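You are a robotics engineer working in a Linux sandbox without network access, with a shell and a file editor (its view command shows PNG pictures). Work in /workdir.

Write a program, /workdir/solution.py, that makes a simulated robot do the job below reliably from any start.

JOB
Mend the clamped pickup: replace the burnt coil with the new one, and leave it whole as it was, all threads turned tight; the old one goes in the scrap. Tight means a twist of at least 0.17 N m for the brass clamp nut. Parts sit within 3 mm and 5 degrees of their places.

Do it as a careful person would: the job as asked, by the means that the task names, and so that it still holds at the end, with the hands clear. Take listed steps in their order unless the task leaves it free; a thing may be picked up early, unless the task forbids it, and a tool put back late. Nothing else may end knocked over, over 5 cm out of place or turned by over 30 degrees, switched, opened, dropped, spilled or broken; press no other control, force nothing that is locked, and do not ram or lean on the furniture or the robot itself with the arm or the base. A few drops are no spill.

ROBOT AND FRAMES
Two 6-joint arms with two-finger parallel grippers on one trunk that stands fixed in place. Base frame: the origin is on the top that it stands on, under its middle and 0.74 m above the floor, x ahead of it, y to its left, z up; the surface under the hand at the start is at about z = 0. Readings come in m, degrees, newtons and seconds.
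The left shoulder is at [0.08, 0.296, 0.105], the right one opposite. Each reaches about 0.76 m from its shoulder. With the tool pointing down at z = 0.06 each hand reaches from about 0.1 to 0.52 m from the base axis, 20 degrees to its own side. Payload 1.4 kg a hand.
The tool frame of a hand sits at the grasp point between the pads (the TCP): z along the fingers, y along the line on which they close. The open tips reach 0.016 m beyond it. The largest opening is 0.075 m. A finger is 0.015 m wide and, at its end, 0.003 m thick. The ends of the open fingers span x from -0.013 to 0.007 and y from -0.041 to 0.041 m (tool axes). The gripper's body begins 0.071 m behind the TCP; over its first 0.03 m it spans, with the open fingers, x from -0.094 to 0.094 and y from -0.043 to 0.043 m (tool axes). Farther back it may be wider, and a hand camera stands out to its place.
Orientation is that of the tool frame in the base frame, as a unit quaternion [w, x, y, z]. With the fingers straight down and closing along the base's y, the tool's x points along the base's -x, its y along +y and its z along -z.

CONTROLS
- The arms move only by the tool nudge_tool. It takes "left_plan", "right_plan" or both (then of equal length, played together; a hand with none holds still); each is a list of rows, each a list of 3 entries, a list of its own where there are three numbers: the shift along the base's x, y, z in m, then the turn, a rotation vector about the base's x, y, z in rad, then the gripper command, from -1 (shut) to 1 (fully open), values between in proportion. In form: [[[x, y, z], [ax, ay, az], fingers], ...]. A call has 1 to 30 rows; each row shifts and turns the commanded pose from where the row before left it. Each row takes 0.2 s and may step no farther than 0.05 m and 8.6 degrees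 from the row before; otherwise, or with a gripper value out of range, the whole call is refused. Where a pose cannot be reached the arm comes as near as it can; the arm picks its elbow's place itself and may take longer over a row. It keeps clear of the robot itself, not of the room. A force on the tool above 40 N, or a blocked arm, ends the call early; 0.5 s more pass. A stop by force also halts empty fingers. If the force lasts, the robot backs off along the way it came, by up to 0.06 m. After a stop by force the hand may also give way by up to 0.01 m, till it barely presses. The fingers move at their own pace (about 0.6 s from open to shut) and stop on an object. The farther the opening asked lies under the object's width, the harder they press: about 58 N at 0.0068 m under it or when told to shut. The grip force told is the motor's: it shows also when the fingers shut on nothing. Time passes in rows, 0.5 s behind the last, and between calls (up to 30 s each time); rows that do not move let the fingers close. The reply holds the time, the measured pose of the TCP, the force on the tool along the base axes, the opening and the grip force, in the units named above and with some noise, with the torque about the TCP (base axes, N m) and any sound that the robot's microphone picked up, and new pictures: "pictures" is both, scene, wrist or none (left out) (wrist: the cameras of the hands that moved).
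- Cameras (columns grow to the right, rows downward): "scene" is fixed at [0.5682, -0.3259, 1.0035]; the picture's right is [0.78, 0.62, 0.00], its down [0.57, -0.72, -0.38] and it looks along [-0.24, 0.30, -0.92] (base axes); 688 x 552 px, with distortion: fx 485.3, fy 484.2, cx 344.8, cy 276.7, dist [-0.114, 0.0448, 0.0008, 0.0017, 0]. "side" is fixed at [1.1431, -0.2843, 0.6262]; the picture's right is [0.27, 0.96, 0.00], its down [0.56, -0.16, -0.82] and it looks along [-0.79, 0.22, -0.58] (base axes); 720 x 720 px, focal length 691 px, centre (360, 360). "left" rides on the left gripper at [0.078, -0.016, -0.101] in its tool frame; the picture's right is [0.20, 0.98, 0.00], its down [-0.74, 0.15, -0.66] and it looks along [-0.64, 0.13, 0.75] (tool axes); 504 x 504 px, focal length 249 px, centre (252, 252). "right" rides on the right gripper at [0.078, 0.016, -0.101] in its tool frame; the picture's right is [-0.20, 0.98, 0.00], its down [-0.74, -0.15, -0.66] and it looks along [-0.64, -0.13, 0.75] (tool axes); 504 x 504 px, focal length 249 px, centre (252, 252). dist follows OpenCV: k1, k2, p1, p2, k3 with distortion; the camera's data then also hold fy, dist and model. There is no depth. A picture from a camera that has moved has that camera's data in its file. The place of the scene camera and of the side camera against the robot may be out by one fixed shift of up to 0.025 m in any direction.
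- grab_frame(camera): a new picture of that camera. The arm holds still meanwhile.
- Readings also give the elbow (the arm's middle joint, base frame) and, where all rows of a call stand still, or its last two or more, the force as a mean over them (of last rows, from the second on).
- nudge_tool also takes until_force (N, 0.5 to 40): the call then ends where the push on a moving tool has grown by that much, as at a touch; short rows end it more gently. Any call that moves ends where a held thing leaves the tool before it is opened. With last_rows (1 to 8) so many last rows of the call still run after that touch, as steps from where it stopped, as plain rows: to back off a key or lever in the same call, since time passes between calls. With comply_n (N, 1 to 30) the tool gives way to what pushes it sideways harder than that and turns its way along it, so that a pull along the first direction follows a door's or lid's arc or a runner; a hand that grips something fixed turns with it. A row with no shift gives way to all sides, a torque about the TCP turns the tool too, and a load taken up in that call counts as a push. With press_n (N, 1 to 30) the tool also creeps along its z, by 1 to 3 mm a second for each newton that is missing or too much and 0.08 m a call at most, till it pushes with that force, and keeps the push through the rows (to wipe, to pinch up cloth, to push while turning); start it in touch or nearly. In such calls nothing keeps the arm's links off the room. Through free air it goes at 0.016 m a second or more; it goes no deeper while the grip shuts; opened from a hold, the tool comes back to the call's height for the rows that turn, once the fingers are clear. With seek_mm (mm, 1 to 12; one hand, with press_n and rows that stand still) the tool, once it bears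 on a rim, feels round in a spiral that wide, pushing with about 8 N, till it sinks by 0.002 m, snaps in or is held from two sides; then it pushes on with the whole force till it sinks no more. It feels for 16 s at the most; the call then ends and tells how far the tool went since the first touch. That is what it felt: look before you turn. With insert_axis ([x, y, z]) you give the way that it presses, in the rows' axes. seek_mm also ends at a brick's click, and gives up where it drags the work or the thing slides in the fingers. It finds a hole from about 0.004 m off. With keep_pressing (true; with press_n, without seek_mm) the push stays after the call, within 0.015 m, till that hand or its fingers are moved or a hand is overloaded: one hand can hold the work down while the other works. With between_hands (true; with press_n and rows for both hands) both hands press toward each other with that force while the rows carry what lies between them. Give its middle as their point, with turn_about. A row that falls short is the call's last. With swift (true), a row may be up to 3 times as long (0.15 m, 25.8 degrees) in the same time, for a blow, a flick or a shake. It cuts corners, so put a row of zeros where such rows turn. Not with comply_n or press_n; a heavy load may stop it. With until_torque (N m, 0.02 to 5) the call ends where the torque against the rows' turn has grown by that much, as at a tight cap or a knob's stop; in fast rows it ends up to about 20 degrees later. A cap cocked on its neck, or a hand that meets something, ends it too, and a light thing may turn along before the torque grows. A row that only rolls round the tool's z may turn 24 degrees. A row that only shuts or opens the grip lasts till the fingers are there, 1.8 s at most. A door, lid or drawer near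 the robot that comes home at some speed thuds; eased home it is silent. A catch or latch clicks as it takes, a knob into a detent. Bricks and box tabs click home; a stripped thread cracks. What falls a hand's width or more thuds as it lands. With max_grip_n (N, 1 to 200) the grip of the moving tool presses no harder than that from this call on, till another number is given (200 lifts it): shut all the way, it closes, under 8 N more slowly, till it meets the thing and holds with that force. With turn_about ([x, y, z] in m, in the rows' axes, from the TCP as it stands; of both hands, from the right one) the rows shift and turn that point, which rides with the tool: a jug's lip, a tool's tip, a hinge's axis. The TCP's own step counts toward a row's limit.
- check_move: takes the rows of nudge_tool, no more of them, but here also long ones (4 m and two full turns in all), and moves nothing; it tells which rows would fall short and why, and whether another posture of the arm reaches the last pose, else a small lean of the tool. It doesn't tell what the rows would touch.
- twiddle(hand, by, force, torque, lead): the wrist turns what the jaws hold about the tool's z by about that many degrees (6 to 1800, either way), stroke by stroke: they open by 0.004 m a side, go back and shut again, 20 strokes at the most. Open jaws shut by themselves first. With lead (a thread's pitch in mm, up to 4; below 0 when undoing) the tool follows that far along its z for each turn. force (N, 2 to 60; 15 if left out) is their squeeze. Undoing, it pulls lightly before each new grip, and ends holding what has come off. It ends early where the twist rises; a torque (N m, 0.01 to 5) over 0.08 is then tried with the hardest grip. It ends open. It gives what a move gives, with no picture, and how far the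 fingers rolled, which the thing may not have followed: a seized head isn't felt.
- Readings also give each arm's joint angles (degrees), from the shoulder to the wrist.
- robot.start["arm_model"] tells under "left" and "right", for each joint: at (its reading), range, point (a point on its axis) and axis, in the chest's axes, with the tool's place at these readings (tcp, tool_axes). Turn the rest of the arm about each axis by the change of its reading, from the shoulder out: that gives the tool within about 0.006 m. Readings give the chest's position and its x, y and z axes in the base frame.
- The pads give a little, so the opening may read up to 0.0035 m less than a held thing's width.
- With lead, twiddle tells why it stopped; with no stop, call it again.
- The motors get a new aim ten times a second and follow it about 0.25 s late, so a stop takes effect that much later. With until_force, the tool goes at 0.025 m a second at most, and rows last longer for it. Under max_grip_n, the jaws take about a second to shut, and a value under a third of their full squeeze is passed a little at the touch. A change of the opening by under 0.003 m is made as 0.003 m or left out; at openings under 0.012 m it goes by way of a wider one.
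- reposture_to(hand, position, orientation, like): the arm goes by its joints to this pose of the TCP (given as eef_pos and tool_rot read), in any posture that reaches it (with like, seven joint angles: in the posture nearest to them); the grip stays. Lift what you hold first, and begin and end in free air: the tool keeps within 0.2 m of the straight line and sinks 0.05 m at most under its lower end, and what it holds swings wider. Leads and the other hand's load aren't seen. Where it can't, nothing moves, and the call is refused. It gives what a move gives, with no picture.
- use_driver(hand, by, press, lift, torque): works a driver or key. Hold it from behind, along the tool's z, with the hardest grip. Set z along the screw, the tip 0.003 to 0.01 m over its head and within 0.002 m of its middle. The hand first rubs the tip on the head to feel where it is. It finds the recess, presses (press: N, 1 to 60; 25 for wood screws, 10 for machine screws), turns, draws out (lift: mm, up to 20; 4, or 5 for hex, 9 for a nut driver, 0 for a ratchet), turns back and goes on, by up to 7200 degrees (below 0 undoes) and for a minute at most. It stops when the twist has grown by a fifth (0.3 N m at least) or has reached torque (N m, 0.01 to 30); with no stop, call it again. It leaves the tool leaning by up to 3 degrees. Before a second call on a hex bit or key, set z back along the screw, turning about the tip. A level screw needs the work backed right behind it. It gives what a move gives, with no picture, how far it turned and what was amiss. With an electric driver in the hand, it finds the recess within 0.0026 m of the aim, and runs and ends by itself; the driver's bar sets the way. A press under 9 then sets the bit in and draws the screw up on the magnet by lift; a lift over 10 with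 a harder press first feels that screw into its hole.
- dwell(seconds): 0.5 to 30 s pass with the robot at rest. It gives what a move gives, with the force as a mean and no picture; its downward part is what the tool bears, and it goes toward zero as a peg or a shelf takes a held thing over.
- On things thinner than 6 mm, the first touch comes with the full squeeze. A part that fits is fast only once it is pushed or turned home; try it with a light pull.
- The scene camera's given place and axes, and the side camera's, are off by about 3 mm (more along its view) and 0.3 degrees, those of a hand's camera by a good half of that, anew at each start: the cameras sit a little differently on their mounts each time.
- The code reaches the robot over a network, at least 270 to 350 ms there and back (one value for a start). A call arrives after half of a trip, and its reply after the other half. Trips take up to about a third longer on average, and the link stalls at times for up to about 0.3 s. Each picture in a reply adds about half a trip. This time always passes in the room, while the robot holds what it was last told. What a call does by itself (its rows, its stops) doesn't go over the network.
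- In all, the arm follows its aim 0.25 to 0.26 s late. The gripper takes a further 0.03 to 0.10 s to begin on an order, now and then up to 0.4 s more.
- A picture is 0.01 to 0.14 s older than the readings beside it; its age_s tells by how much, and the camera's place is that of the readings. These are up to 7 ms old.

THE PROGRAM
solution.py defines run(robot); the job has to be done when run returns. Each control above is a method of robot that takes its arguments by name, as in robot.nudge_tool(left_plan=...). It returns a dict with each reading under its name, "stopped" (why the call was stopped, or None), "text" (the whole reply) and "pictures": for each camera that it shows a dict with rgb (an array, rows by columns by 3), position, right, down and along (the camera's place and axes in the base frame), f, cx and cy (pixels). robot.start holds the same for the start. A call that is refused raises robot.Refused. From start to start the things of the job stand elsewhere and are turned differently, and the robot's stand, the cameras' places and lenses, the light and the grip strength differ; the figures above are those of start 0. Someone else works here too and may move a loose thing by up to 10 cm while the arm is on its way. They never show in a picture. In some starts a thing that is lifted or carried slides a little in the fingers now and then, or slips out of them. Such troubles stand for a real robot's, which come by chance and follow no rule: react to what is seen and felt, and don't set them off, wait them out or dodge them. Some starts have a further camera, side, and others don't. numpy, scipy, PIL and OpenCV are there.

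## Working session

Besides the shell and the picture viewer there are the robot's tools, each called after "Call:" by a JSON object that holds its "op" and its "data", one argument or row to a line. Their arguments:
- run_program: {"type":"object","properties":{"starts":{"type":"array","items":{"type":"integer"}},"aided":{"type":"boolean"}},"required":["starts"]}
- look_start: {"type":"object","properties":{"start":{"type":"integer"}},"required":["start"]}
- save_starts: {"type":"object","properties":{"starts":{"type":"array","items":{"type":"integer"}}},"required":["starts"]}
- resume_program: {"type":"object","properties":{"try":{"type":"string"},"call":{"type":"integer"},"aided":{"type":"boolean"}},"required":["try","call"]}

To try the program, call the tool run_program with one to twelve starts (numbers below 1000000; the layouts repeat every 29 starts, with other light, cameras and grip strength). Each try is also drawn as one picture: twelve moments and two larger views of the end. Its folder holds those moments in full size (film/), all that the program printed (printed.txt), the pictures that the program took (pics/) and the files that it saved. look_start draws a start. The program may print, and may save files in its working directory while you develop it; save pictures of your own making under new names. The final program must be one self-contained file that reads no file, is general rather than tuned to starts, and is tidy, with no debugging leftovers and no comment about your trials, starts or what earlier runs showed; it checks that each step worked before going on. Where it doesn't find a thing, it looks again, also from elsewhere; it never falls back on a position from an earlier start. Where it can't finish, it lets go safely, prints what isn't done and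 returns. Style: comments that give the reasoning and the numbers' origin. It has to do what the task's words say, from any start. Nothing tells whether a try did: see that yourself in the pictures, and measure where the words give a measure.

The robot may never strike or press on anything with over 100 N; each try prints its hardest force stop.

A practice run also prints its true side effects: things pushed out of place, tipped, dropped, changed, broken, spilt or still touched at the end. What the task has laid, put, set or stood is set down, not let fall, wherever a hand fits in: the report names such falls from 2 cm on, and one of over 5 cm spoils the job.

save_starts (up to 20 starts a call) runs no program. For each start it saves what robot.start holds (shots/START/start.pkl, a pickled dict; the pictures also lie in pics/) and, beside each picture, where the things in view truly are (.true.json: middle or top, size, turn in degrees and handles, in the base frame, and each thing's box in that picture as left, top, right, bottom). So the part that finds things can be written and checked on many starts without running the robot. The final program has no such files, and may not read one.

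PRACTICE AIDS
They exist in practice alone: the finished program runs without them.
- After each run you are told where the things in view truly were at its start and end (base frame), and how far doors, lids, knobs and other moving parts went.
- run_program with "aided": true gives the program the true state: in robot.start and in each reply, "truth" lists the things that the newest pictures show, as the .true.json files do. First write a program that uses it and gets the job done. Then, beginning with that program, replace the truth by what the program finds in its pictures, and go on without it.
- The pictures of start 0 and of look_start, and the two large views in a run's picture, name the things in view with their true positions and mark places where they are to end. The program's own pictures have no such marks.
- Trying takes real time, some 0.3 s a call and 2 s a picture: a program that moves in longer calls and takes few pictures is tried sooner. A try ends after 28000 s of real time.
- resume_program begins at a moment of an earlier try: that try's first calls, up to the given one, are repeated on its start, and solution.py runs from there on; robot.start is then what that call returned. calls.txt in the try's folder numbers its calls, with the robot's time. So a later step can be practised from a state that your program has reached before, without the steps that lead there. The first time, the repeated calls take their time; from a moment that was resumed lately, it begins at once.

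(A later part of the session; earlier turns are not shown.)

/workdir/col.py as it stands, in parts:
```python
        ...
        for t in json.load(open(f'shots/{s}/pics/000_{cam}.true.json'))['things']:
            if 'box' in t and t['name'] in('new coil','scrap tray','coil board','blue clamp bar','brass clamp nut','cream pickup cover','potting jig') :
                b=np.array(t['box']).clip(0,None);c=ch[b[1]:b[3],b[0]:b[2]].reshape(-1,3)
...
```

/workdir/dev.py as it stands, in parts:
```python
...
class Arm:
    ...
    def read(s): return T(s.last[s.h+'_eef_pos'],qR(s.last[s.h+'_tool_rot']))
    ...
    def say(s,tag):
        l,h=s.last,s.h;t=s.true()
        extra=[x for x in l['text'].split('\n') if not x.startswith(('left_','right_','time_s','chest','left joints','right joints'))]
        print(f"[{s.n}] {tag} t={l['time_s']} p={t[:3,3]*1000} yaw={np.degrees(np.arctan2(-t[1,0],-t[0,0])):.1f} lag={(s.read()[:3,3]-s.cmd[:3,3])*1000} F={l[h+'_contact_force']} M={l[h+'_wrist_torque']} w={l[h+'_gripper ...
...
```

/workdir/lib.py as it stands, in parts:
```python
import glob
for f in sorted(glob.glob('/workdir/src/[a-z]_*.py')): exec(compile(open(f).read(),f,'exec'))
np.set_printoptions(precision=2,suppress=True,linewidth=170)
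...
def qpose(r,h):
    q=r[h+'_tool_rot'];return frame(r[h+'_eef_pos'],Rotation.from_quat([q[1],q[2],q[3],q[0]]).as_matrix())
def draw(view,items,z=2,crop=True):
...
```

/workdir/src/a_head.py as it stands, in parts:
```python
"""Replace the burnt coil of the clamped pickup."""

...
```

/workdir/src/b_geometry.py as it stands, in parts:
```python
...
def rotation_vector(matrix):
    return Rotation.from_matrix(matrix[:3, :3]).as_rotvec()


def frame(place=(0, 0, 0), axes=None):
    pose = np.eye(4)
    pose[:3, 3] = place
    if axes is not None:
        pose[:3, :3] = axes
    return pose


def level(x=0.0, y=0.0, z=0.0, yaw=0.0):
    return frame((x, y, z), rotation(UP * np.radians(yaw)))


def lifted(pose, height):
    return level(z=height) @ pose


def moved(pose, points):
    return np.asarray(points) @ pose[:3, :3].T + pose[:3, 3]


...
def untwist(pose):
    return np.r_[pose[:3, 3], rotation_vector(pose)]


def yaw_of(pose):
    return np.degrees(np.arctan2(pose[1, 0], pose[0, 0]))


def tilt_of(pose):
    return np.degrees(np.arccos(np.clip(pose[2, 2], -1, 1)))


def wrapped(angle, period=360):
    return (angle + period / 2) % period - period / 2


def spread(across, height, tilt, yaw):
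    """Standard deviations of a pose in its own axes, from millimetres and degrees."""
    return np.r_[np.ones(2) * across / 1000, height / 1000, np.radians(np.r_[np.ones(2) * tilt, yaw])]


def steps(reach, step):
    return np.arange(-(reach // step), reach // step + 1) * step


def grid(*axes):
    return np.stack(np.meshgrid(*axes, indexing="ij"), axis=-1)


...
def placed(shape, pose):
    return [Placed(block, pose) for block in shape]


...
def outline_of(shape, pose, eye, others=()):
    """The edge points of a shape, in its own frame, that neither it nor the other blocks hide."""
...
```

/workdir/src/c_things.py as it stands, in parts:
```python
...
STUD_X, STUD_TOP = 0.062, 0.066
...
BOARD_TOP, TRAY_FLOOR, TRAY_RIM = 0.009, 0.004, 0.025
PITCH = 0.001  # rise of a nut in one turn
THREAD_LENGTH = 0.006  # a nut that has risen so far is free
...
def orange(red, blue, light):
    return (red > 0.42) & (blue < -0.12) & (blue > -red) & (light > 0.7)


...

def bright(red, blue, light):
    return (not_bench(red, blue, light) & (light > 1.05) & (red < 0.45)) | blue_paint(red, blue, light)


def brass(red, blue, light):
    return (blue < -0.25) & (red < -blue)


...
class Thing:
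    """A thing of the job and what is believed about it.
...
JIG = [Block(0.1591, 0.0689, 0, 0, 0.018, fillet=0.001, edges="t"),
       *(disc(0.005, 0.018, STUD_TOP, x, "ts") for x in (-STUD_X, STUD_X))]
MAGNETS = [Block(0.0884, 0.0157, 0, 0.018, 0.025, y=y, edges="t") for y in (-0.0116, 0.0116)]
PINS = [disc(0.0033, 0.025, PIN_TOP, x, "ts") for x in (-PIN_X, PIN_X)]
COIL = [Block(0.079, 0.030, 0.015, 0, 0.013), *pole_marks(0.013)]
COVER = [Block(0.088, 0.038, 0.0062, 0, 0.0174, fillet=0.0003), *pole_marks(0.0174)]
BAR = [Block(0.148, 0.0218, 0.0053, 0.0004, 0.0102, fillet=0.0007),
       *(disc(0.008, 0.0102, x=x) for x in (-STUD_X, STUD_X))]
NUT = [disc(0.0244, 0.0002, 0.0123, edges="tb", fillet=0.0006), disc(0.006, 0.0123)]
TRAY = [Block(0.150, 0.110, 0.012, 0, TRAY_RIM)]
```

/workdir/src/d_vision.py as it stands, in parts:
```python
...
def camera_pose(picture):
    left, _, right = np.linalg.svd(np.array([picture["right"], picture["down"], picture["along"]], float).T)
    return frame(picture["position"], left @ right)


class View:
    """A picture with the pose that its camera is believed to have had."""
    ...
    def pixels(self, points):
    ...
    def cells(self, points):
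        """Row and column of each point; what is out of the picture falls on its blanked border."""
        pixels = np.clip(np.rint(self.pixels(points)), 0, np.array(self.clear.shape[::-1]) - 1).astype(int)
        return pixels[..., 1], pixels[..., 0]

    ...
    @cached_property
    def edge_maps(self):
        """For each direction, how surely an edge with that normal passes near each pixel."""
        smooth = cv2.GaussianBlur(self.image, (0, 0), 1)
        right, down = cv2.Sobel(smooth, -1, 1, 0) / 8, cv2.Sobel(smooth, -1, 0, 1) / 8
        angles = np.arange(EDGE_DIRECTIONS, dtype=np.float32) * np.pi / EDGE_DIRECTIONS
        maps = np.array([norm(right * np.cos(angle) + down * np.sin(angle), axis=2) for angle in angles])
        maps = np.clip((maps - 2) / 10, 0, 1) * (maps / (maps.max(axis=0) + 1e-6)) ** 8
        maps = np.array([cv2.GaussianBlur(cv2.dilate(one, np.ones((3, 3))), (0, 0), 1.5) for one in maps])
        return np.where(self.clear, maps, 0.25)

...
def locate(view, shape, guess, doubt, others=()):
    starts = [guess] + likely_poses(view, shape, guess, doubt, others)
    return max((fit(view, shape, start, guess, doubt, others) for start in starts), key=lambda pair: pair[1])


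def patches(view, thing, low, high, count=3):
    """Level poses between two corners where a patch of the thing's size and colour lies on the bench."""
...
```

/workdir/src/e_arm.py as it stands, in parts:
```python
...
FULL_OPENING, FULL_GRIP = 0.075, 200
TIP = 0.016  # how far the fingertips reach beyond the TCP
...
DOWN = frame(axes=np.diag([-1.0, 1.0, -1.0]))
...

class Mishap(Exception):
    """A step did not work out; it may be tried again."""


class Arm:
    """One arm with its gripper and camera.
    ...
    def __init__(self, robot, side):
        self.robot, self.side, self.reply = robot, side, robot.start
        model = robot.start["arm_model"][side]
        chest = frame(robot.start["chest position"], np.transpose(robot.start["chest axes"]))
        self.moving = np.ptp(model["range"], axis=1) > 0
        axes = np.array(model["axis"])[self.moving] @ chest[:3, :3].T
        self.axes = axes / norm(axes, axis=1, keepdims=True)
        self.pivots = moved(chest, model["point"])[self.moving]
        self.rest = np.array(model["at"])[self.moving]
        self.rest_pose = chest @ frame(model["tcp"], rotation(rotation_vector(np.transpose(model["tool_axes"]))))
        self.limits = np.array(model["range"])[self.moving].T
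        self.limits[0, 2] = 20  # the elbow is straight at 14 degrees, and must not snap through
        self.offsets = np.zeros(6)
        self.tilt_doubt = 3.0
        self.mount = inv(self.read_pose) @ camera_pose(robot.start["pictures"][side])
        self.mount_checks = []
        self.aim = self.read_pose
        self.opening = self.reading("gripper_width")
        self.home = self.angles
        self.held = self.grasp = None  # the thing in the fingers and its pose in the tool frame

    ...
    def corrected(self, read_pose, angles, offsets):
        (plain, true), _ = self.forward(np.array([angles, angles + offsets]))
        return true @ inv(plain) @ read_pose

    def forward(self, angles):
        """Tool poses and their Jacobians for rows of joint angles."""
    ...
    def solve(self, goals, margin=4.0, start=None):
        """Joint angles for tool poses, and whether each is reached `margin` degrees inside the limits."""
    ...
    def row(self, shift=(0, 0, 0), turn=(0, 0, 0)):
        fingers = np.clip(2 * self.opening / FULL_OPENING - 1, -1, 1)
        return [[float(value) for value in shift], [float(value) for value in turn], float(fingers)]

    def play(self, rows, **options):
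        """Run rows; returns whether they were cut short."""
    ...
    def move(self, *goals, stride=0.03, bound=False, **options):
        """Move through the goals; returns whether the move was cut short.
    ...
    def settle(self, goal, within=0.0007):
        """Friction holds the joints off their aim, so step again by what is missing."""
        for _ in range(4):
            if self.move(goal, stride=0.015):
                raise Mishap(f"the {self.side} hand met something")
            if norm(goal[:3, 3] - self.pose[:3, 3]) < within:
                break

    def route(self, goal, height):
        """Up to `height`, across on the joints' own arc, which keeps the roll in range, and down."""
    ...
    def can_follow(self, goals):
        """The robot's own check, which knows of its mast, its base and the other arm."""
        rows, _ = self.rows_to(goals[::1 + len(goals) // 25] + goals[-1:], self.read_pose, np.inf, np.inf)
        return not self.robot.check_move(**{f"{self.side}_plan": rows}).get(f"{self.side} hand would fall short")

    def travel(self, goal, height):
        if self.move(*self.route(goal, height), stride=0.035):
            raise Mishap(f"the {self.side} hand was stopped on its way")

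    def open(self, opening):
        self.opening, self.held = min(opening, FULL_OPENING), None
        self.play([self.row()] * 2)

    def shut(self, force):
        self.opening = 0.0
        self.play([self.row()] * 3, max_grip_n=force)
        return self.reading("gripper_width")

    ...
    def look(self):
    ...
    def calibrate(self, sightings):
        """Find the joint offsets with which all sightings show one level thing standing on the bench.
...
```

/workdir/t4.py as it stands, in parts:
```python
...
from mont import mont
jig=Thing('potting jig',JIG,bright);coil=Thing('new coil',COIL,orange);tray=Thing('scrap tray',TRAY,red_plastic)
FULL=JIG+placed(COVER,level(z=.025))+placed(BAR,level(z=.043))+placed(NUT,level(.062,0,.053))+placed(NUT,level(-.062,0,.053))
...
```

View /workdir/v/b.png

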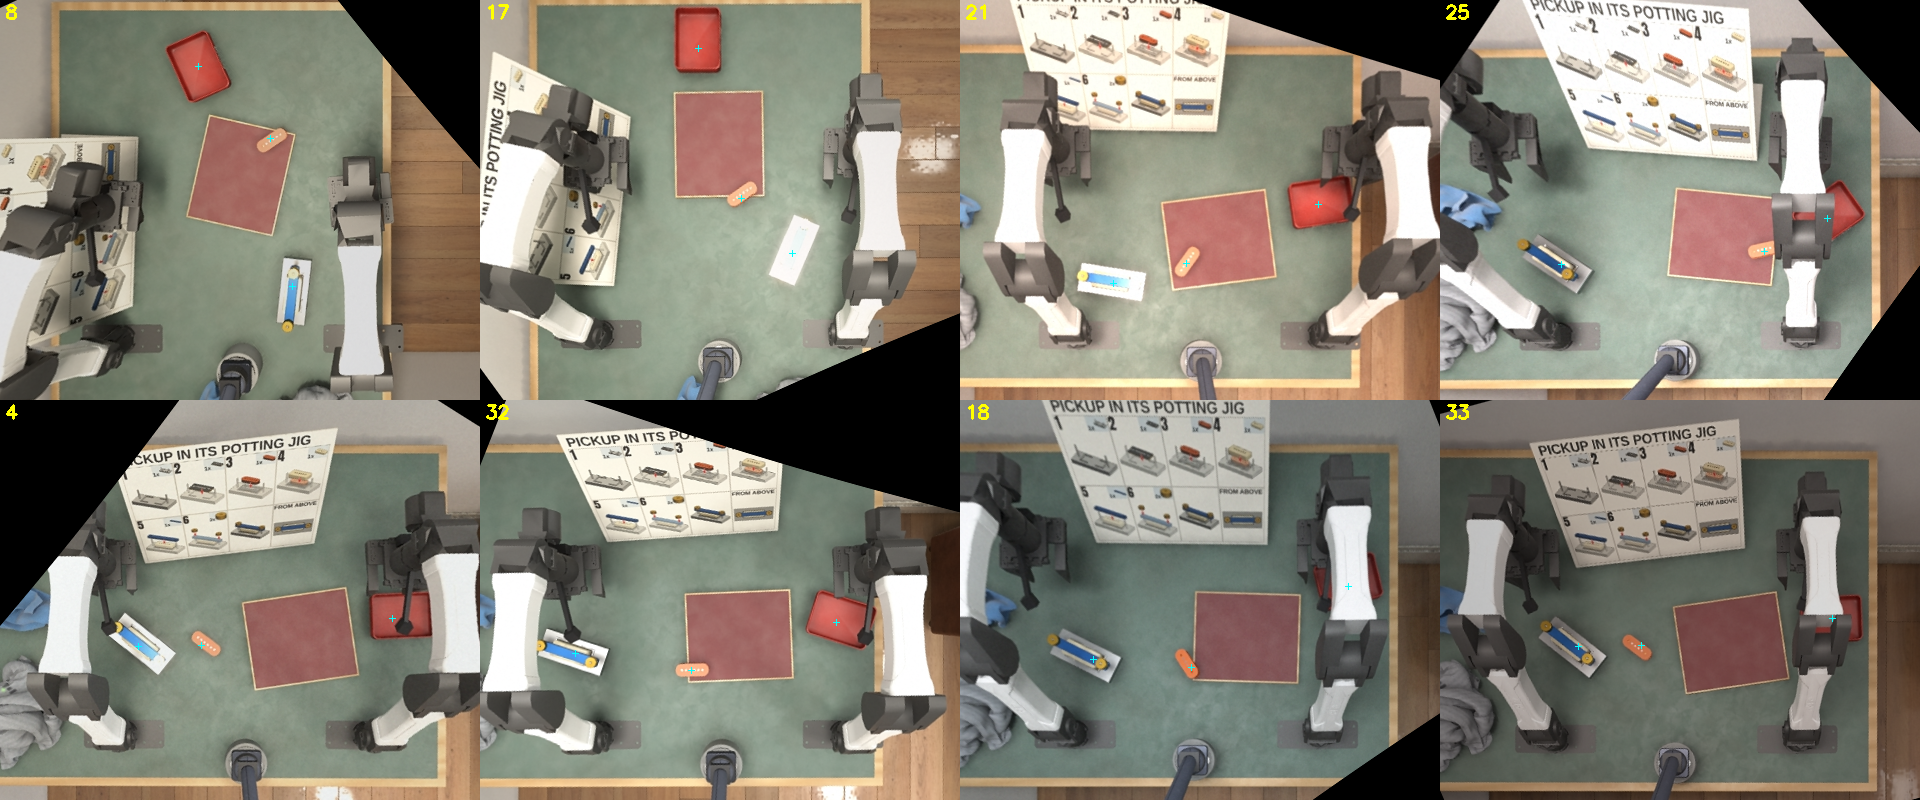

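```bash
cd /workdir && python3 - <<'E'
s=open('src/c_things.py').read()
a=s.index('def bright(');b=s.index('def brass(');s=s[:a]+s[b:]
s=s.replace("return (red > 0.42) & (blue < -0.12) & (blue > -red) & (light > 0.7)","return (red > np.where(light > 1.35, 0.27, 0.45)) & (blue < -0.04 - 0.12 * red) & (blue > -red)")
open('src/c_things.py','w').write(s)
s=open('src/e_arm.py').read()
s=s.replace('''class Mishap(''','''def hand_points(opening):
    """Points in the tool frame that outline the fingers and the gripper's body."""
    half = opening / 2
    finger = np.r_[np.linspace([-0.013, half + 0.003, TIP], [-0.072, half + 0.02, -0.055], 10),
                   np.linspace([0.007, half + 0.004, TIP], [0.005, half + 0.009, -0.01], 4),
                   np.linspace([0.005, half + 0.009, -0.01], [0.008, half + 0.028, -0.05], 6)]
    body = grid(np.linspace(-0.094, 0.094, 11), [-0.043, 0, 0.043], [-0.071, -0.1]).reshape(-1, 3)
    return np.r_[finger, finger * [1, -1, 1], body]


class Mishap(''')
open('src/e_arm.py','w').write(s)
E
cat > src/f_job.py <<'E'
# ---------------------------------------------------------------- the job

TRAVEL = 0.105  # TCP height at which a held part clears the studs by 2 cm
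GRIP = 40  # N for carrying and for running the nuts
PLAY = 0.022  # how much wider than a part the fingers open
PAD = np.array([-0.002, 0, TIP])  # middle of the pads' ends in the tool frame
SURE, LIKELY = 0.6, 0.35  # shares of matching edges; glare can wash out half of them
MIDDLE = np.array([0.28, 0.0])  # where both arms reach well


def turned(pose, yaw):
    return pose @ level(yaw=yaw)


def levelled(pose):
    return level(*pose[:3, 3], yaw_of(pose))


def grip_pose(height, yaw=0.0, pitch=0.0, lean=0.0):
    """The tool's pose in a thing's frame, with the fingertips `height` over its underside."""
    axes = Rotation.from_euler("ZXY", [yaw, lean, pitch], degrees=True).as_matrix()
    return frame(UP * height, axes) @ DOWN @ frame(-PAD)


class Job:
    def __init__(self, robot):
        self.robot = robot
        self.arms = [Arm(robot, "left"), Arm(robot, "right")]
        self.arm = None  # the one that works at the jig
        self.jig, self.tray = Thing("jig", JIG, not_bench), Thing("scrap tray", TRAY, red_plastic)
        self.burnt = Thing("burnt coil", COIL, scorched, (0, 0, 0.025), 0.012)
        self.coil = Thing("new coil", COIL, orange, (0, 0, 0.025), 0.012)
        self.cover = Thing("cover", COVER, cream, (0, 0, 0.025), 0.013)
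        self.bar = Thing("clamp bar", BAR, blue_paint, (0, 0, 0.043), 0.023)
        self.nuts = [Thing("clamp nut", NUT, brass, (x, 0, 0.053), 0.013) for x in (-STUD_X, STUD_X)]
        self.parts = [self.burnt, self.coil, self.cover, self.bar, *self.nuts]
        self.fitted = {part: part.seat for part in self.parts if part is not self.coil}  # poses on the jig
        self.rolls = {}  # for each nut, the tool headings between which it can be turned
        self.scene_shift = np.zeros(3)
        self.bench_views = []

    # ------------------------------------------------------------ finding things

    def fixed_view(self, camera):
        picture = self.robot.grab_frame(camera=camera)["pictures"][camera]
        return View(picture, frame(self.scene_shift * (camera == "scene")) @ camera_pose(picture))

    def jig_shape(self, without=None):
        shape = list(JIG)
        if self.cover not in self.fitted:
            shape += MAGNETS + PINS
        for part, pose in self.fitted.items():
            if part is not without:
                shape += placed(part.shape, pose)
        return shape

    def spot(self, view, thing, low=(0, -0.6), high=(0.95, 0.6)):
        """The best place for a thing in a wide view and its merit, which is about 1.8 for a clear sight."""
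        found = []
        for pose, merit in patches(view, thing, low, high, 5):
            if merit > 0.3 and not self.taken(pose, thing):
                shape = self.jig_shape() if thing is self.jig else thing.shape
                pose, match = locate(view, shape, pose, spread(6, 1, 0.5, 4))
                if thing is self.jig:  # glare may leave nothing of it but the outline
                    match = (match + fit(view, JIG[:1], pose, pose, spread(2, 1, 0.5, 2), reaches=(2, 1.5))[1]) / 2
                found.append((pose, merit + match))
        return max(found, key=lambda pair: pair[1], default=(None, 0))

    def taken(self, pose, thing):
        return any(other is not thing and other.pose is not None and other not in self.fitted
                   and norm(other.pose[:2, 3] - pose[:2, 3]) < 0.4 * other.width for other in self.parts)

    def outlooks(self):
        """Views of the bench: the fixed cameras', then more with each arm swung to the middle."""
        cameras = [camera for camera in ("scene", "side") if camera in self.robot.start["pictures"]]
        for camera in cameras:
            yield self.fixed_view(camera)
        for arm in self.arms:
            self.make_way(arm)
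            inward = -45 * np.sign(arm.pivots[0, 1])
            for roll in (0, 70, -70):
                goal = level(*arm.pivots[0, :2], 0.16, inward) @ level(0.28, yaw=roll) @ DOWN
                if arm.can_follow(arm.route(goal, TRAVEL)):
                    arm.travel(goal, TRAVEL)
                    yield arm.look()
                    if roll == 0:
                        yield from map(self.fixed_view, cameras)

    def find(self, thing):
        """Search the bench. A poorer sight counts only after every outlook has been tried."""
        best = (None, 0)
        for view in self.outlooks():
            best = max(best, self.spot(view, thing), key=lambda pair: pair[1])
            if best[1] > 1.5:
                break
        if best[1] < 1.15:
            raise Mishap(f"the {thing.name} is nowhere to be seen")
        thing.pose = levelled(best[0])

    def see(self, arm, view, thing, near):
        """Place a thing in a hand picture; `near` says that it was seen from close by before."""
        shape = self.jig_shape() if thing is self.jig else thing.shape
        others = placed(arm.held.shape, arm.held.pose) if arm.held else []
        if thing is not self.jig and self.jig.pose is not None:
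            others += placed(self.jig_shape(), self.jig.pose)
        tilt, last = arm.tilt_doubt, thing.pose
        pose, match = locate(view, shape, last, spread(2.5, 2, tilt, 1.5), others)
        enough = near and match > LIKELY and norm(pose[:3, 3] - last[:3, 3]) < 0.006
        if match < 0.75 and not (enough and match > SURE):
            guesses = [last] + [guess for guess, merit in patches(view, thing, last[:2, 3] - 0.2, last[:2, 3] + 0.2, 2)
                                if merit > 0.4 and not self.taken(guess, thing)]
            for guess in guesses:
                if thing is not self.jig or guess is last or abs(wrapped(yaw_of(guess) - yaw_of(last))) < 90:
                    guess = guess.copy()
                else:
                    guess = turned(guess, 180)
                loose = thing is not self.jig and thing is not self.tray
                doubt = spread(12, 5, 8 if loose else tilt, 0 if thing.round else 5) + 1e-6
                other, better = locate(view, shape, guess, doubt, others)
                if better > match + 0.1:
                    pose, match, enough = other, better, False
                if match > 0.75:
                    break
        self.note("see", thing, view, pose, match)
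        if match < SURE and not enough:
            return False
        thing.pose = pose
        if thing is self.jig:
            for part, place in self.fitted.items():
                part.pose = pose @ place
        return True

    def see_jig(self, view):
        if not self.see(self.arm, view, self.jig, near=True):
            self.jig.pose = None
            raise Mishap("the jig is not where it was")

    def see_held(self, arm, view):
        """The pads fix a held thing sideways; along them it may have slid or tipped."""
        thing = arm.held
        guess = arm.pose @ arm.grasp
        doubt = np.r_[0.003, 0.001, 0.003, np.radians([1.5, 3 if thing.round else 5, 1.5])]
        pose, match = locate(view, thing.shape, guess, doubt)
        if match < SURE:
            other, better = locate(view, thing.shape, guess, doubt * [3, 1, 2, 1, 3, 1])
            if better > match + 0.1:
                pose, match = other, better
        self.note("held", thing, view, pose, match)
        thing.pose = pose if match > LIKELY else guess
        arm.grasp = inv(arm.pose) @ thing.pose

    def see_fitted(self, view, part):
        """Measure where a part sits on the jig; returns how far over its seat that is."""
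        self.see_jig(view)
        others = placed(self.jig_shape(without=part), self.jig.pose)
        doubt = spread(0.7, 2.5, 0.7, 0.1) if part.round else spread(1.5, 2.5, 2, 1.5)
        pose, match = locate(view, part.shape, part.pose, doubt, [block for block in others if block.block not in JIG[1:]])
        self.note("fitted", part, view, pose, match)
        if match < LIKELY:
            return None
        part.pose, self.fitted[part] = pose, inv(self.jig.pose) @ pose
        return self.fitted[part][2, 3] - part.seat[2, 3]

    def note(self, *args):
        pass

    # ------------------------------------------------------------ choosing poses and places

    def headroom(self, points, without=None):
        """Height of points over the jig, the tray or the part beneath them, taken a little too wide."""
        top = np.zeros(points.shape[:-1])
        for thing in (self.jig, self.tray, *self.parts):
            if thing.pose is None or thing is without or thing in self.fitted or any(a.held is thing for a in self.arms):
                continue
            x, y, _ = np.moveaxis(abs(moved(inv(thing.pose), points)), -1, 0)
            outside = np.maximum(x - thing.length / 2, y - thing.width / 2)
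            height = np.where(outside < 0.004, thing.height, 0)
            if thing is self.tray:
                height = np.where(outside < -0.012, TRAY_FLOOR, height)
            if thing is self.jig and without not in self.fitted:
                height = np.where((outside < 0.004) & (y < 0.02), STUD_TOP, height)
            top = np.maximum(top, height + (height > 0) * thing.pose[2, 3])
        return points[..., 2] - top

    def choose(self, arm, goals, costs, rise=None, check=True):
        """Index of the cheapest tool pose that the arm can come down on, or None."""
        goals = np.array(goals)
        angles, reached = arm.solve(goals)
        above = goals.copy()
        above[:, 2, 3] = np.maximum(TRAVEL, goals[:, 2, 3]) if rise is None else goals[:, 2, 3] + rise
        reached &= arm.solve(above)[1]
        costs = np.asarray(costs) + (angles[:, 5] / 120) ** 4
        for index in [index for index in np.argsort(costs) if reached[index]][:12]:
            if not check or arm.can_follow(arm.route(goals[index], above[index, 2, 3])):
                return index
        return None

    def best_grip(self, arm, thing, slanted=False, check=True):
        """The tool's pose in the thing's frame for taking it, or None; far things need a slanted hand."""
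        yaws = range(0, 360, 30) if thing.round else (0, 180)
        slants = [(pitch, lean) for pitch in (steps(40, 10) if slanted else [0]) for lean in (steps(12, 6) if slanted else [0])]
        gap = 0.003 if thing in self.fitted else 0.002
        options = [(yaw, pitch, lean) for yaw in yaws for pitch, lean in slants]
        grips = [grip_pose(gap + 0.01 * np.sin(np.radians(abs(pitch))) + 0.025 * np.sin(np.radians(abs(lean))), yaw, pitch, lean)
                 for yaw, pitch, lean in options]
        goals = [thing.pose @ grip for grip in grips]
        points = hand_points(thing.width + PLAY)
        room = [self.headroom(moved(goal, points[points[:, 2] < 0.01]), thing).min() for goal in goals]
        costs = [abs(pitch) / 20 + abs(lean) / 4 + 500 * max(0, 0.006 - spare) for (_, pitch, lean), spare in zip(options, room)]
        index = self.choose(arm, goals, costs, check=check)
        return None if index is None else grips[index]

    def free_places(self, thing, near, yaw):
        """Level poses on bare mat or bare board with room for the fingers, nearest first."""
        cell = 0.005
        points = grid(np.arange(0, 0.65, cell), np.arange(-0.6, 0.6, cell), 0)[:, :, 0]
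        fresh = self.fixed_view("scene")
        views = self.bench_views + [fresh]
        votes = [np.nansum([view.share(colour, points + UP * height) for view in views], axis=0)
                 for colour, height in ((mat, 0), (board, BOARD_TOP))]
        surfaces = [(votes[0] > 0) & (votes[1] == 0), (votes[1] > 0) & (votes[0] == 0)]
        # What is neither and wider than any thing of the job may be tall: the leaflet, an arm's base.
        wide = cv2.getStructuringElement(cv2.MORPH_ELLIPSE, (23, 23))
        tall = cv2.morphologyEx(np.uint8(votes[0] + votes[1] == 0), cv2.MORPH_OPEN, wide)
        away = cv2.distanceTransform(1 - tall, cv2.DIST_L2, 5) * cell > 0.1
        used = np.zeros(points.shape[:2], bool)
        for colour in (orange, red_plastic):
            used |= cv2.erode(np.uint8(fresh.share(colour, points + UP * 0.015) == 1), np.ones((3, 3))) > 0
        for other in (self.jig, self.tray, *self.parts):
            if other is not thing and other.pose is not None:
                margin = 0.02 if other is self.jig else 0.008
                local = abs(moved(inv(other.pose), points))
                used |= (local[..., 0] < other.length / 2 + margin) & (local[..., 1] < other.width / 2 + margin)
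        places = []
        for surface, height in zip(surfaces, (0, BOARD_TOP)):
            solid = cv2.morphologyEx(np.uint8(surface), cv2.MORPH_CLOSE, np.ones((2, 2)))
            room = cv2.distanceTransform(solid * ~used, cv2.DIST_L2, 5) * cell
            for turn in steps(0 if thing.round else 90, 15):
                heading = level(yaw=yaw + turn)[:2, 0]
                fits = away & (room > thing.width / 2 + 0.022)
                for share in (-1, -0.5, 0.5, 1):
                    offset = np.rint(share * heading * (thing.length - thing.width) / 2 / cell).astype(int)
                    fits &= np.roll(room, offset, axis=(0, 1)) > thing.width / 2 + 0.015
                for x, y, _ in points[::2, ::2][fits[::2, ::2]]:
                    places.append((np.hypot(x - near[0], y - near[1]) + abs(turn) / 2000, x, y, height, yaw + turn))
        self.note("map", surfaces, away, used)
        return [level(*place[1:]) for place in sorted(places)]

    # ------------------------------------------------------------ taking and setting down

    def make_way(self, arm):
        """Send the other arm back to where it stood at the start, which is known to be clear."""
        other = self.arms[arm is self.arms[0]]
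        if other.held:
            self.park(other)
        self.send_home(other)

    def send_home(self, arm):
        if abs(arm.angles - arm.home).max() > 5:
            arm.travel(arm.forward(arm.home[None] + arm.offsets)[0][0], TRAVEL + 0.02)

    def take(self, arm, thing, slanted=False):
        self.make_way(arm)
        arm.opening = thing.width + PLAY
        on_jig, near = thing in self.fitted, False
        for _ in range(5):
            grip = self.best_grip(arm, thing, slanted, check=not near)
            if grip is None:
                raise Mishap(f"the {arm.side} hand cannot get at the {thing.name}")
            goal = thing.pose @ grip
            if near:
                arm.settle(lifted(goal, thing.height + 0.006), 0.002)
            else:
                arm.travel(lifted(goal, 0.05), TRAVEL)
            view, before = arm.look(), thing.pose
            if on_jig:
                self.see_jig(view)
            elif not self.see(arm, view, thing, near):
                thing.pose = None
                raise Mishap(f"the {thing.name} is not where it was")
            change = untwist(inv(before) @ thing.pose)
            if near and norm(change[:3]) < 0.006:
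                break
            near = norm(change[:3]) < 0.035 and abs(change[5]) < 0.3
        else:
            raise Mishap(f"the {thing.name} does not hold still in the pictures")
        arm.settle(thing.pose @ grip, 0.0012)
        width = arm.shut(GRIP)
        if abs(width + 0.001 - thing.width) > 0.004:
            raise Mishap(f"the fingers missed the {thing.name}")
        arm.held, arm.grasp = thing, inv(grip)
        self.lift(arm)

    def lift(self, arm):
        """Draw the held thing straight up, slowly for as long as it is on the pins or studs."""
        thing, start = arm.held, arm.pose
        axis = self.jig.pose[:3, 2] if thing in self.fitted else UP
        self.fitted.pop(thing, None)
        if arm.move(frame(axis * (thing.entry + 0.004)) @ start, stride=0.005, bound=True):
            raise Mishap(f"the {thing.name} does not come off")
        self.see_held(arm, arm.look())

    def touch_down(self, arm, goal):
        """Lower the tool onto `goal`, or till it bears. Friction can feign a touch, so an early one is passed."""
        for _ in range(3):
            arm.move(lifted(goal, -0.003), stride=0.004, until_force=5)
            if arm.pose[2, 3] - goal[2, 3] < 0.004:
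                break

    def let_go(self, arm, rise=0.04):
        thing = arm.held
        thing.pose = arm.pose @ arm.grasp
        arm.open(thing.width + PLAY)
        arm.move(lifted(arm.pose, rise), stride=0.015)

    def park(self, arm, taker=None):
        """Set the held thing down near the jig, or where the `taker` reaches it with an upright hand."""
        thing = arm.held
        places = self.free_places(thing, MIDDLE if taker else thing.pose[:2, 3], yaw_of(thing.pose))[:1500]
        if thing.round:
            places = [turned(place, yaw) for place in places[:300] for yaw in (0, -60, 60)]
        costs = np.arange(len(places)) / 200
        if taker and places:
            fits = [taker.solve([place @ grip_pose(0.002, yaw) for place in places], 12)[1] for yaw in (0, 180)]
            costs += 100 * ~(fits[0] | fits[1])
        index = self.choose(arm, [place @ inv(arm.grasp) for place in places], costs) if places else None
        if index is None:
            raise Mishap(f"there is no room for the {thing.name}")
        arm.travel(lifted(places[index], 0.025) @ inv(arm.grasp), TRAVEL)
        self.see_held(arm, arm.look())
        self.touch_down(arm, places[index] @ inv(arm.grasp))
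        self.let_go(arm)
        if not self.see(arm, arm.look(), thing, near=True):
            thing.pose = None

    def fetch(self, arm, thing):
        """Get a loose thing into an upright hand, by way of the middle if it lies out of that hand's reach."""
        for _ in range(3):
            if thing.pose is None:
                self.find(thing)
            if self.best_grip(arm, thing, check=False) is not None:
                return self.take(arm, thing)
            by_distance = sorted(self.arms, key=lambda one: norm(one.pivots[0, :2] - thing.pose[:2, 3]))
            helpers = [one for slanted in (False, True) for one in by_distance
                       if self.best_grip(one, thing, slanted, check=False) is not None]
            if not helpers:
                break
            self.take(helpers[0], thing, slanted=True)
            self.park(helpers[0], taker=arm)
        thing.pose = None
        raise Mishap(f"the {thing.name} is out of reach")

    # ------------------------------------------------------------ the jig

    def survey(self):
        """Find the jig, and learn the nearer arm's errors from pictures of it in the poses it will work in."""
        self.find(self.jig)
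        from_afar = self.jig.pose
        arm = self.arm = min(self.arms, key=lambda one: norm(one.pivots[0, :2] - from_afar[:2, 3]))
        self.make_way(arm)
        for near in (False, True):
            goals = [self.jig.pose @ grip_pose(0.11, yaw) for yaw in range(0, 360, 30)]
            index = self.choose(arm, goals, np.zeros(len(goals)))
            if index is None:
                raise Mishap("the jig is out of reach")
            arm.travel(goals[index], TRAVEL)
            view = arm.look()
            if not self.see(arm, view, self.jig, near):
                raise Mishap("the jig is not where it seemed to be")
            sightings = [(arm.read_pose, arm.angles, inv(arm.pose) @ self.jig.pose)]
            self.jig.pose = arm.calibrate(sightings)
        pictures = [(view, sightings[0])]
        for nut in self.nuts:
            low, high = self.roll_range(nut)
            for yaw in (low, (low + high) / 2, high):
                arm.travel(self.over_nut(nut, yaw, 0.022), 0.09)
                view = arm.look()
                if self.see(arm, view, self.jig, near=False):
                    sightings.append((arm.read_pose, arm.angles, inv(arm.pose) @ self.jig.pose))
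                    pictures.append((view, sightings[-1]))
                    self.jig.pose = arm.calibrate(sightings)
        if len(sightings) < 4:
            raise Mishap("the jig shows too poorly")
        for view, (read_pose, angles, _) in pictures:
            view.pose = arm.corrected(read_pose, angles, arm.offsets) @ arm.mount
        self.bench_views = [view for view, _ in pictures]
        for part, place in self.fitted.items():
            part.pose = self.jig.pose @ place
        shift = self.jig.pose[:3, 3] - from_afar[:3, 3]
        if norm(shift) < 0.035:
            self.scene_shift += shift

    def over_nut(self, nut, yaw, rise):
        """The tool's pose for holding a nut that is `rise` over its seat, with the tips 3.5 mm up its side."""
        return frame(moved(self.jig.pose, nut.seat[:3, 3])) @ grip_pose(rise + 0.0035, yaw)

    def roll_range(self, nut):
        """The widest run of tool headings over a nut that the arm's joints, base and mast allow."""
        arm = self.arm
        away = moved(self.jig.pose, nut.seat[:3, 3]) - arm.pivots[0]
        yaws = np.degrees(np.arctan2(away[1], away[0])) + steps(120, 10)
        good = arm.solve([self.over_nut(nut, yaw, 0) for yaw in yaws], 10)[1]
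        if not arm.can_follow([self.over_nut(nut, yaw, 0) for yaw in yaws[good]]):
            good &= [arm.can_follow([self.over_nut(nut, yaw, 0)]) for yaw in yaws]
        runs = [run for run in np.split(np.arange(len(yaws)), np.flatnonzero(np.diff(good)) + 1) if good[run[0]]]
        run = max(runs, key=len, default=[])
        if len(run) < 4:
            raise Mishap("there is no room to turn a nut")
        self.rolls[nut] = yaws[run[0]], yaws[run[-1]]
        return self.rolls[nut]

    def rise_of(self, nut):
        return self.fitted[nut][2, 3] - nut.seat[2, 3]

    def sweep(self, nut, start, end, lead=0.0, **options):
        """Roll about the nut's axis, following its thread if `lead` is given."""
        yaws = np.linspace(start, end, 2 + int(abs(end - start) / 7.5))
        rise = self.rise_of(nut)
        return self.arm.move(*(self.over_nut(nut, yaw, rise + lead * (yaw - start) / 360) for yaw in yaws[1:]), **options)

    def straddle(self, nut, yaw):
        """Bring the open fingers down on either side of a nut."""
        arm = self.arm
        self.make_way(arm)
        arm.opening = nut.width + PLAY
        arm.travel(self.over_nut(nut, yaw, 0.025), 0.09)
        self.see_fitted(arm.look(), nut)
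        arm.settle(self.over_nut(nut, yaw, self.rise_of(nut)))

    def grip_nut(self, nut, yaw, force):
        self.arm.settle(self.over_nut(nut, yaw, self.rise_of(nut)), 0.001)
        if abs(self.arm.shut(force) - 0.023) > 0.003:
            raise Mishap("the fingers missed the nut")

    def unscrew(self, nut):
        """Turn a nut left until it has stopped rising; then it lies loose on its stud."""
        arm = self.arm
        low, high = self.roll_range(nut)
        self.straddle(nut, low)
        turns = self.rise_of(nut) / PITCH if self.rise_of(nut) > 0.002 else 0
        for stroke in range(60):
            if stroke % 2 == 0:
                self.see_fitted(arm.look(), nut)
                if turns > THREAD_LENGTH / PITCH + 0.7 and self.rise_of(nut) > THREAD_LENGTH - 0.0012:
                    return
            self.grip_nut(nut, low, GRIP if stroke else FULL_GRIP)
            if self.sweep(nut, low, high, PITCH, bound=True):
                raise Mishap("the nut does not turn")
            turns += (high - low) / 360
            self.fitted[nut] = lifted(nut.seat, min(self.rise_of(nut) + PITCH * (high - low) / 360, THREAD_LENGTH))
            arm.open(nut.width + PLAY)
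            if self.sweep(nut, high, low):
                raise Mishap("the hand was stopped over the nut")
        raise Mishap("the nut does not come off")

    def take_off(self, part):
        if part in self.fitted:
            if part.round:
                self.unscrew(part)
                self.grip_nut(part, self.rolls[part][0], GRIP)
                self.arm.held, self.arm.grasp = part, inv(grip_pose(0.0035))
                self.lift(self.arm)
            else:
                self.take(self.arm, part)
        if self.arm.held is part:
            self.park(self.arm, taker=self.arms[self.arm is self.arms[0]] if part is self.burnt else None)

    def line_up(self, part, seat, height, within):
        """Hold the part `height` over its seat, judged by pictures that show both it and the jig."""
        arm = self.arm
        for _ in range(6):
            arm.settle(self.jig.pose @ lifted(seat, height) @ inv(arm.grasp), within / 2)
            error = self.misplacement(part, seat)
            if np.hypot(*error[:2]) + abs(error[5]) * (part.length - part.width) / 2 < within:
                break

    def misplacement(self, part, seat):
        view = self.arm.look()
        self.see_held(self.arm, view)
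        self.see_jig(view)
        error = untwist(inv(self.jig.pose @ seat) @ part.pose)
        self.note("error", error)
        return error

    def put_on(self, part):
        arm = self.arm
        if arm.held is not part:
            self.fetch(arm, part)
        rest = lifted(part.seat, THREAD_LENGTH * part.round)
        entry = part.entry - THREAD_LENGTH * part.round
        seats = [turned(rest, yaw) for yaw in (range(0, 360, 15) if part.round else (0, 180))]
        clear = STUD_TOP + 0.012 - rest[2, 3]
        goals = [self.jig.pose @ lifted(seat, clear) @ inv(arm.grasp) for seat in seats]
        index = self.choose(arm, goals, np.zeros(len(goals)))
        if index is None:
            raise Mishap(f"the {part.name} cannot be held over the jig")
        seat = seats[index]
        arm.travel(goals[index], TRAVEL)
        self.misplacement(part, seat)
        for _ in range(4):
            self.line_up(part, seat, entry + 0.004, 0.0006)
            self.touch_down(arm, self.jig.pose @ seat @ inv(arm.grasp))
            height = self.misplacement(part, seat)[2]
            if height > entry - 0.002:
                arm.play([arm.row()] * 3, press_n=8, seek_mm=3)
                height = self.misplacement(part, seat)[2]
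            if height < 0.002:
                break
        else:
            raise Mishap(f"the {part.name} does not go on")
        self.let_go(arm, 0.02)
        self.fitted[part] = seat
        self.see_fitted(arm.look(), part)


E
cat > dev2.py <<'E'
"""Development wrapper: logs, overlay pictures and state for resuming."""
import sys,glob,types,pickle,time,os
sys.path.insert(0,'/workdir')
core=types.ModuleType('core');sys.modules['core']=core
for f in sorted(glob.glob('/workdir/src/[a-z]_*.py')): exec(compile(open(f).read(),f,'exec'),core.__dict__)
from core import *
np.set_printoptions(precision=1,suppress=True,linewidth=200)
def vec(M): return np.r_[M[:3,3]*1000,np.degrees(rotation_vector(M))]
LOG=None
def log(*a):
    global LOG
    if LOG is None: LOG=open('log.txt','w',buffering=1)
    print(*a,file=LOG)
class Spy:
    def __init__(s,robot,n=0): s.r=robot;s.start=robot.start;s.n=n;s.truth=[];s.k=0
    def __getattr__(s,name):
        if name=='Refused': return s.r.Refused
        def f(**k):
            r=getattr(s.r,name)(**k);s.n+=1;s.truth=r.get('truth',s.truth);fr=sys._getframe(1);who=[]
            while fr and len(who)<4:
                if fr.f_code.co_name not in('play','move'): who.append(fr.f_code.co_name)
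                fr=fr.f_back
            h=k.get('hand') or ('left' if 'left_plan' in k else 'right')
            if h+'_eef_pos' in r:
                extra=[x for x in r['text'].split('\n') if not x.startswith(('left_','right_','time_s','chest','left joints','right joints'))]
                log(f"[{s.n}] {'<'.join(who[:3])} t={r['time_s']} {h[0]} p={np.array(r[h+'_eef_pos'])*1000} F={r[h+'_contact_force']} M={r[h+'_wrist_torque']} w={r[h+'_gripper_width']} j7={r[h+'_joint angles'][6]}",*extra)
            elif name=='check_move' and 'short' in r['text']: log(f'[{s.n}] check',r['text'][:300])
            return r
        return f
def overlay(view,shape,M,z=2):
    im=cv2.resize(view.image.astype(np.uint8)[...,::-1],None,fx=z,fy=z,interpolation=cv2.INTER_CUBIC)
    P,_=outline_of(shape,M,view.pose[:3,3]);P=moved(M,P);ok=view.clear[view.cells(P)]>0
    for a in (view.pixels(P[ok])+.5)*z-.5: cv2.circle(im,tuple(np.round(a*16).astype(int).tolist()),14,(0,0,255),-1,cv2.LINE_AA,4)
    return im[:760]
def note(job,kind,*a):
    spy=job.robot;os.makedirs('dbg',exist_ok=True)
    if kind=='error': log('      error',np.r_[a[0][:3]*1000,np.degrees(a[0][3:])])
    elif kind=='map':
        (m,b),away,used=a;im=np.zeros(m.shape+(3,),np.uint8);im[m]=(0,160,0);im[b]=(80,40,160);im[~away]//=2;im[used]=255
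        cv2.imwrite(f'dbg/{spy.n:04d}_map.png',cv2.resize(im[::-1,::-1],None,fx=3,fy=3,interpolation=cv2.INTER_NEAREST))
    elif kind=='say': log('     ',*a)
    else:
        thing,view,pose,match=a
        log(f'   [{spy.n}] {kind} {thing.name} {match:.2f} at {pose[:3,3]*1000} yaw {yaw_of(pose):.1f} tilt {tilt_of(pose):.1f}'+(f' rel {vec(inv(job.jig.pose)@pose)}' if kind=='fitted' else ''))
        cv2.imwrite(f'dbg/{spy.n:04d}_{kind}_{thing.name.replace(" ","")}.jpg',overlay(view,job.jig_shape() if thing is job.jig else thing.shape,pose),[1,88])
Job.note=note
View.__getstate__=lambda s:{k:(v.astype(np.uint8) if k=='image' else v) for k,v in s.__dict__.items() if k not in('edge_maps','colours')}
def _set(s,d): s.__dict__.update(d);s.image=s.image.astype(np.float32)
View.__setstate__=_set
def save(job,tag=''):
    spy=job.robot;job.robot=None
    for a in job.arms:a.robot=None
    pickle.dump(job,open(f'state_{spy.n}.pkl','wb'));log(f'=== state {spy.n} {tag}');job.robot=spy
    for a in job.arms:a.robot=spy
def load(robot,run,n):
    job=pickle.load(open(f'/workdir/runs/{run}/state_{n}.pkl','rb'));spy=job.robot=Spy(robot,n)
    for a in job.arms:a.robot=spy
    return job
def tell(job,*names):
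    for t in job.robot.truth:
        if any(n in t['name'] for n in names): log('      truth',t['name'],t.get('centre'),t['yaw'],t.get('tilt'))
E
cat > solution.py <<'E'
import sys;sys.path.insert(0,'/workdir')
from dev2 import *
def run(robot):
    job=Job(Spy(robot));job.survey();log('offsets',job.arm.offsets,job.arm.mount[:3,3]*1000,job.rolls.values(),job.scene_shift*1000);save(job)
    print('offsets',job.arm.offsets,job.jig.pose[:3,3]*1000,[np.ptp(r) for r in job.rolls.values()])
E
```

```text
(no output)
```

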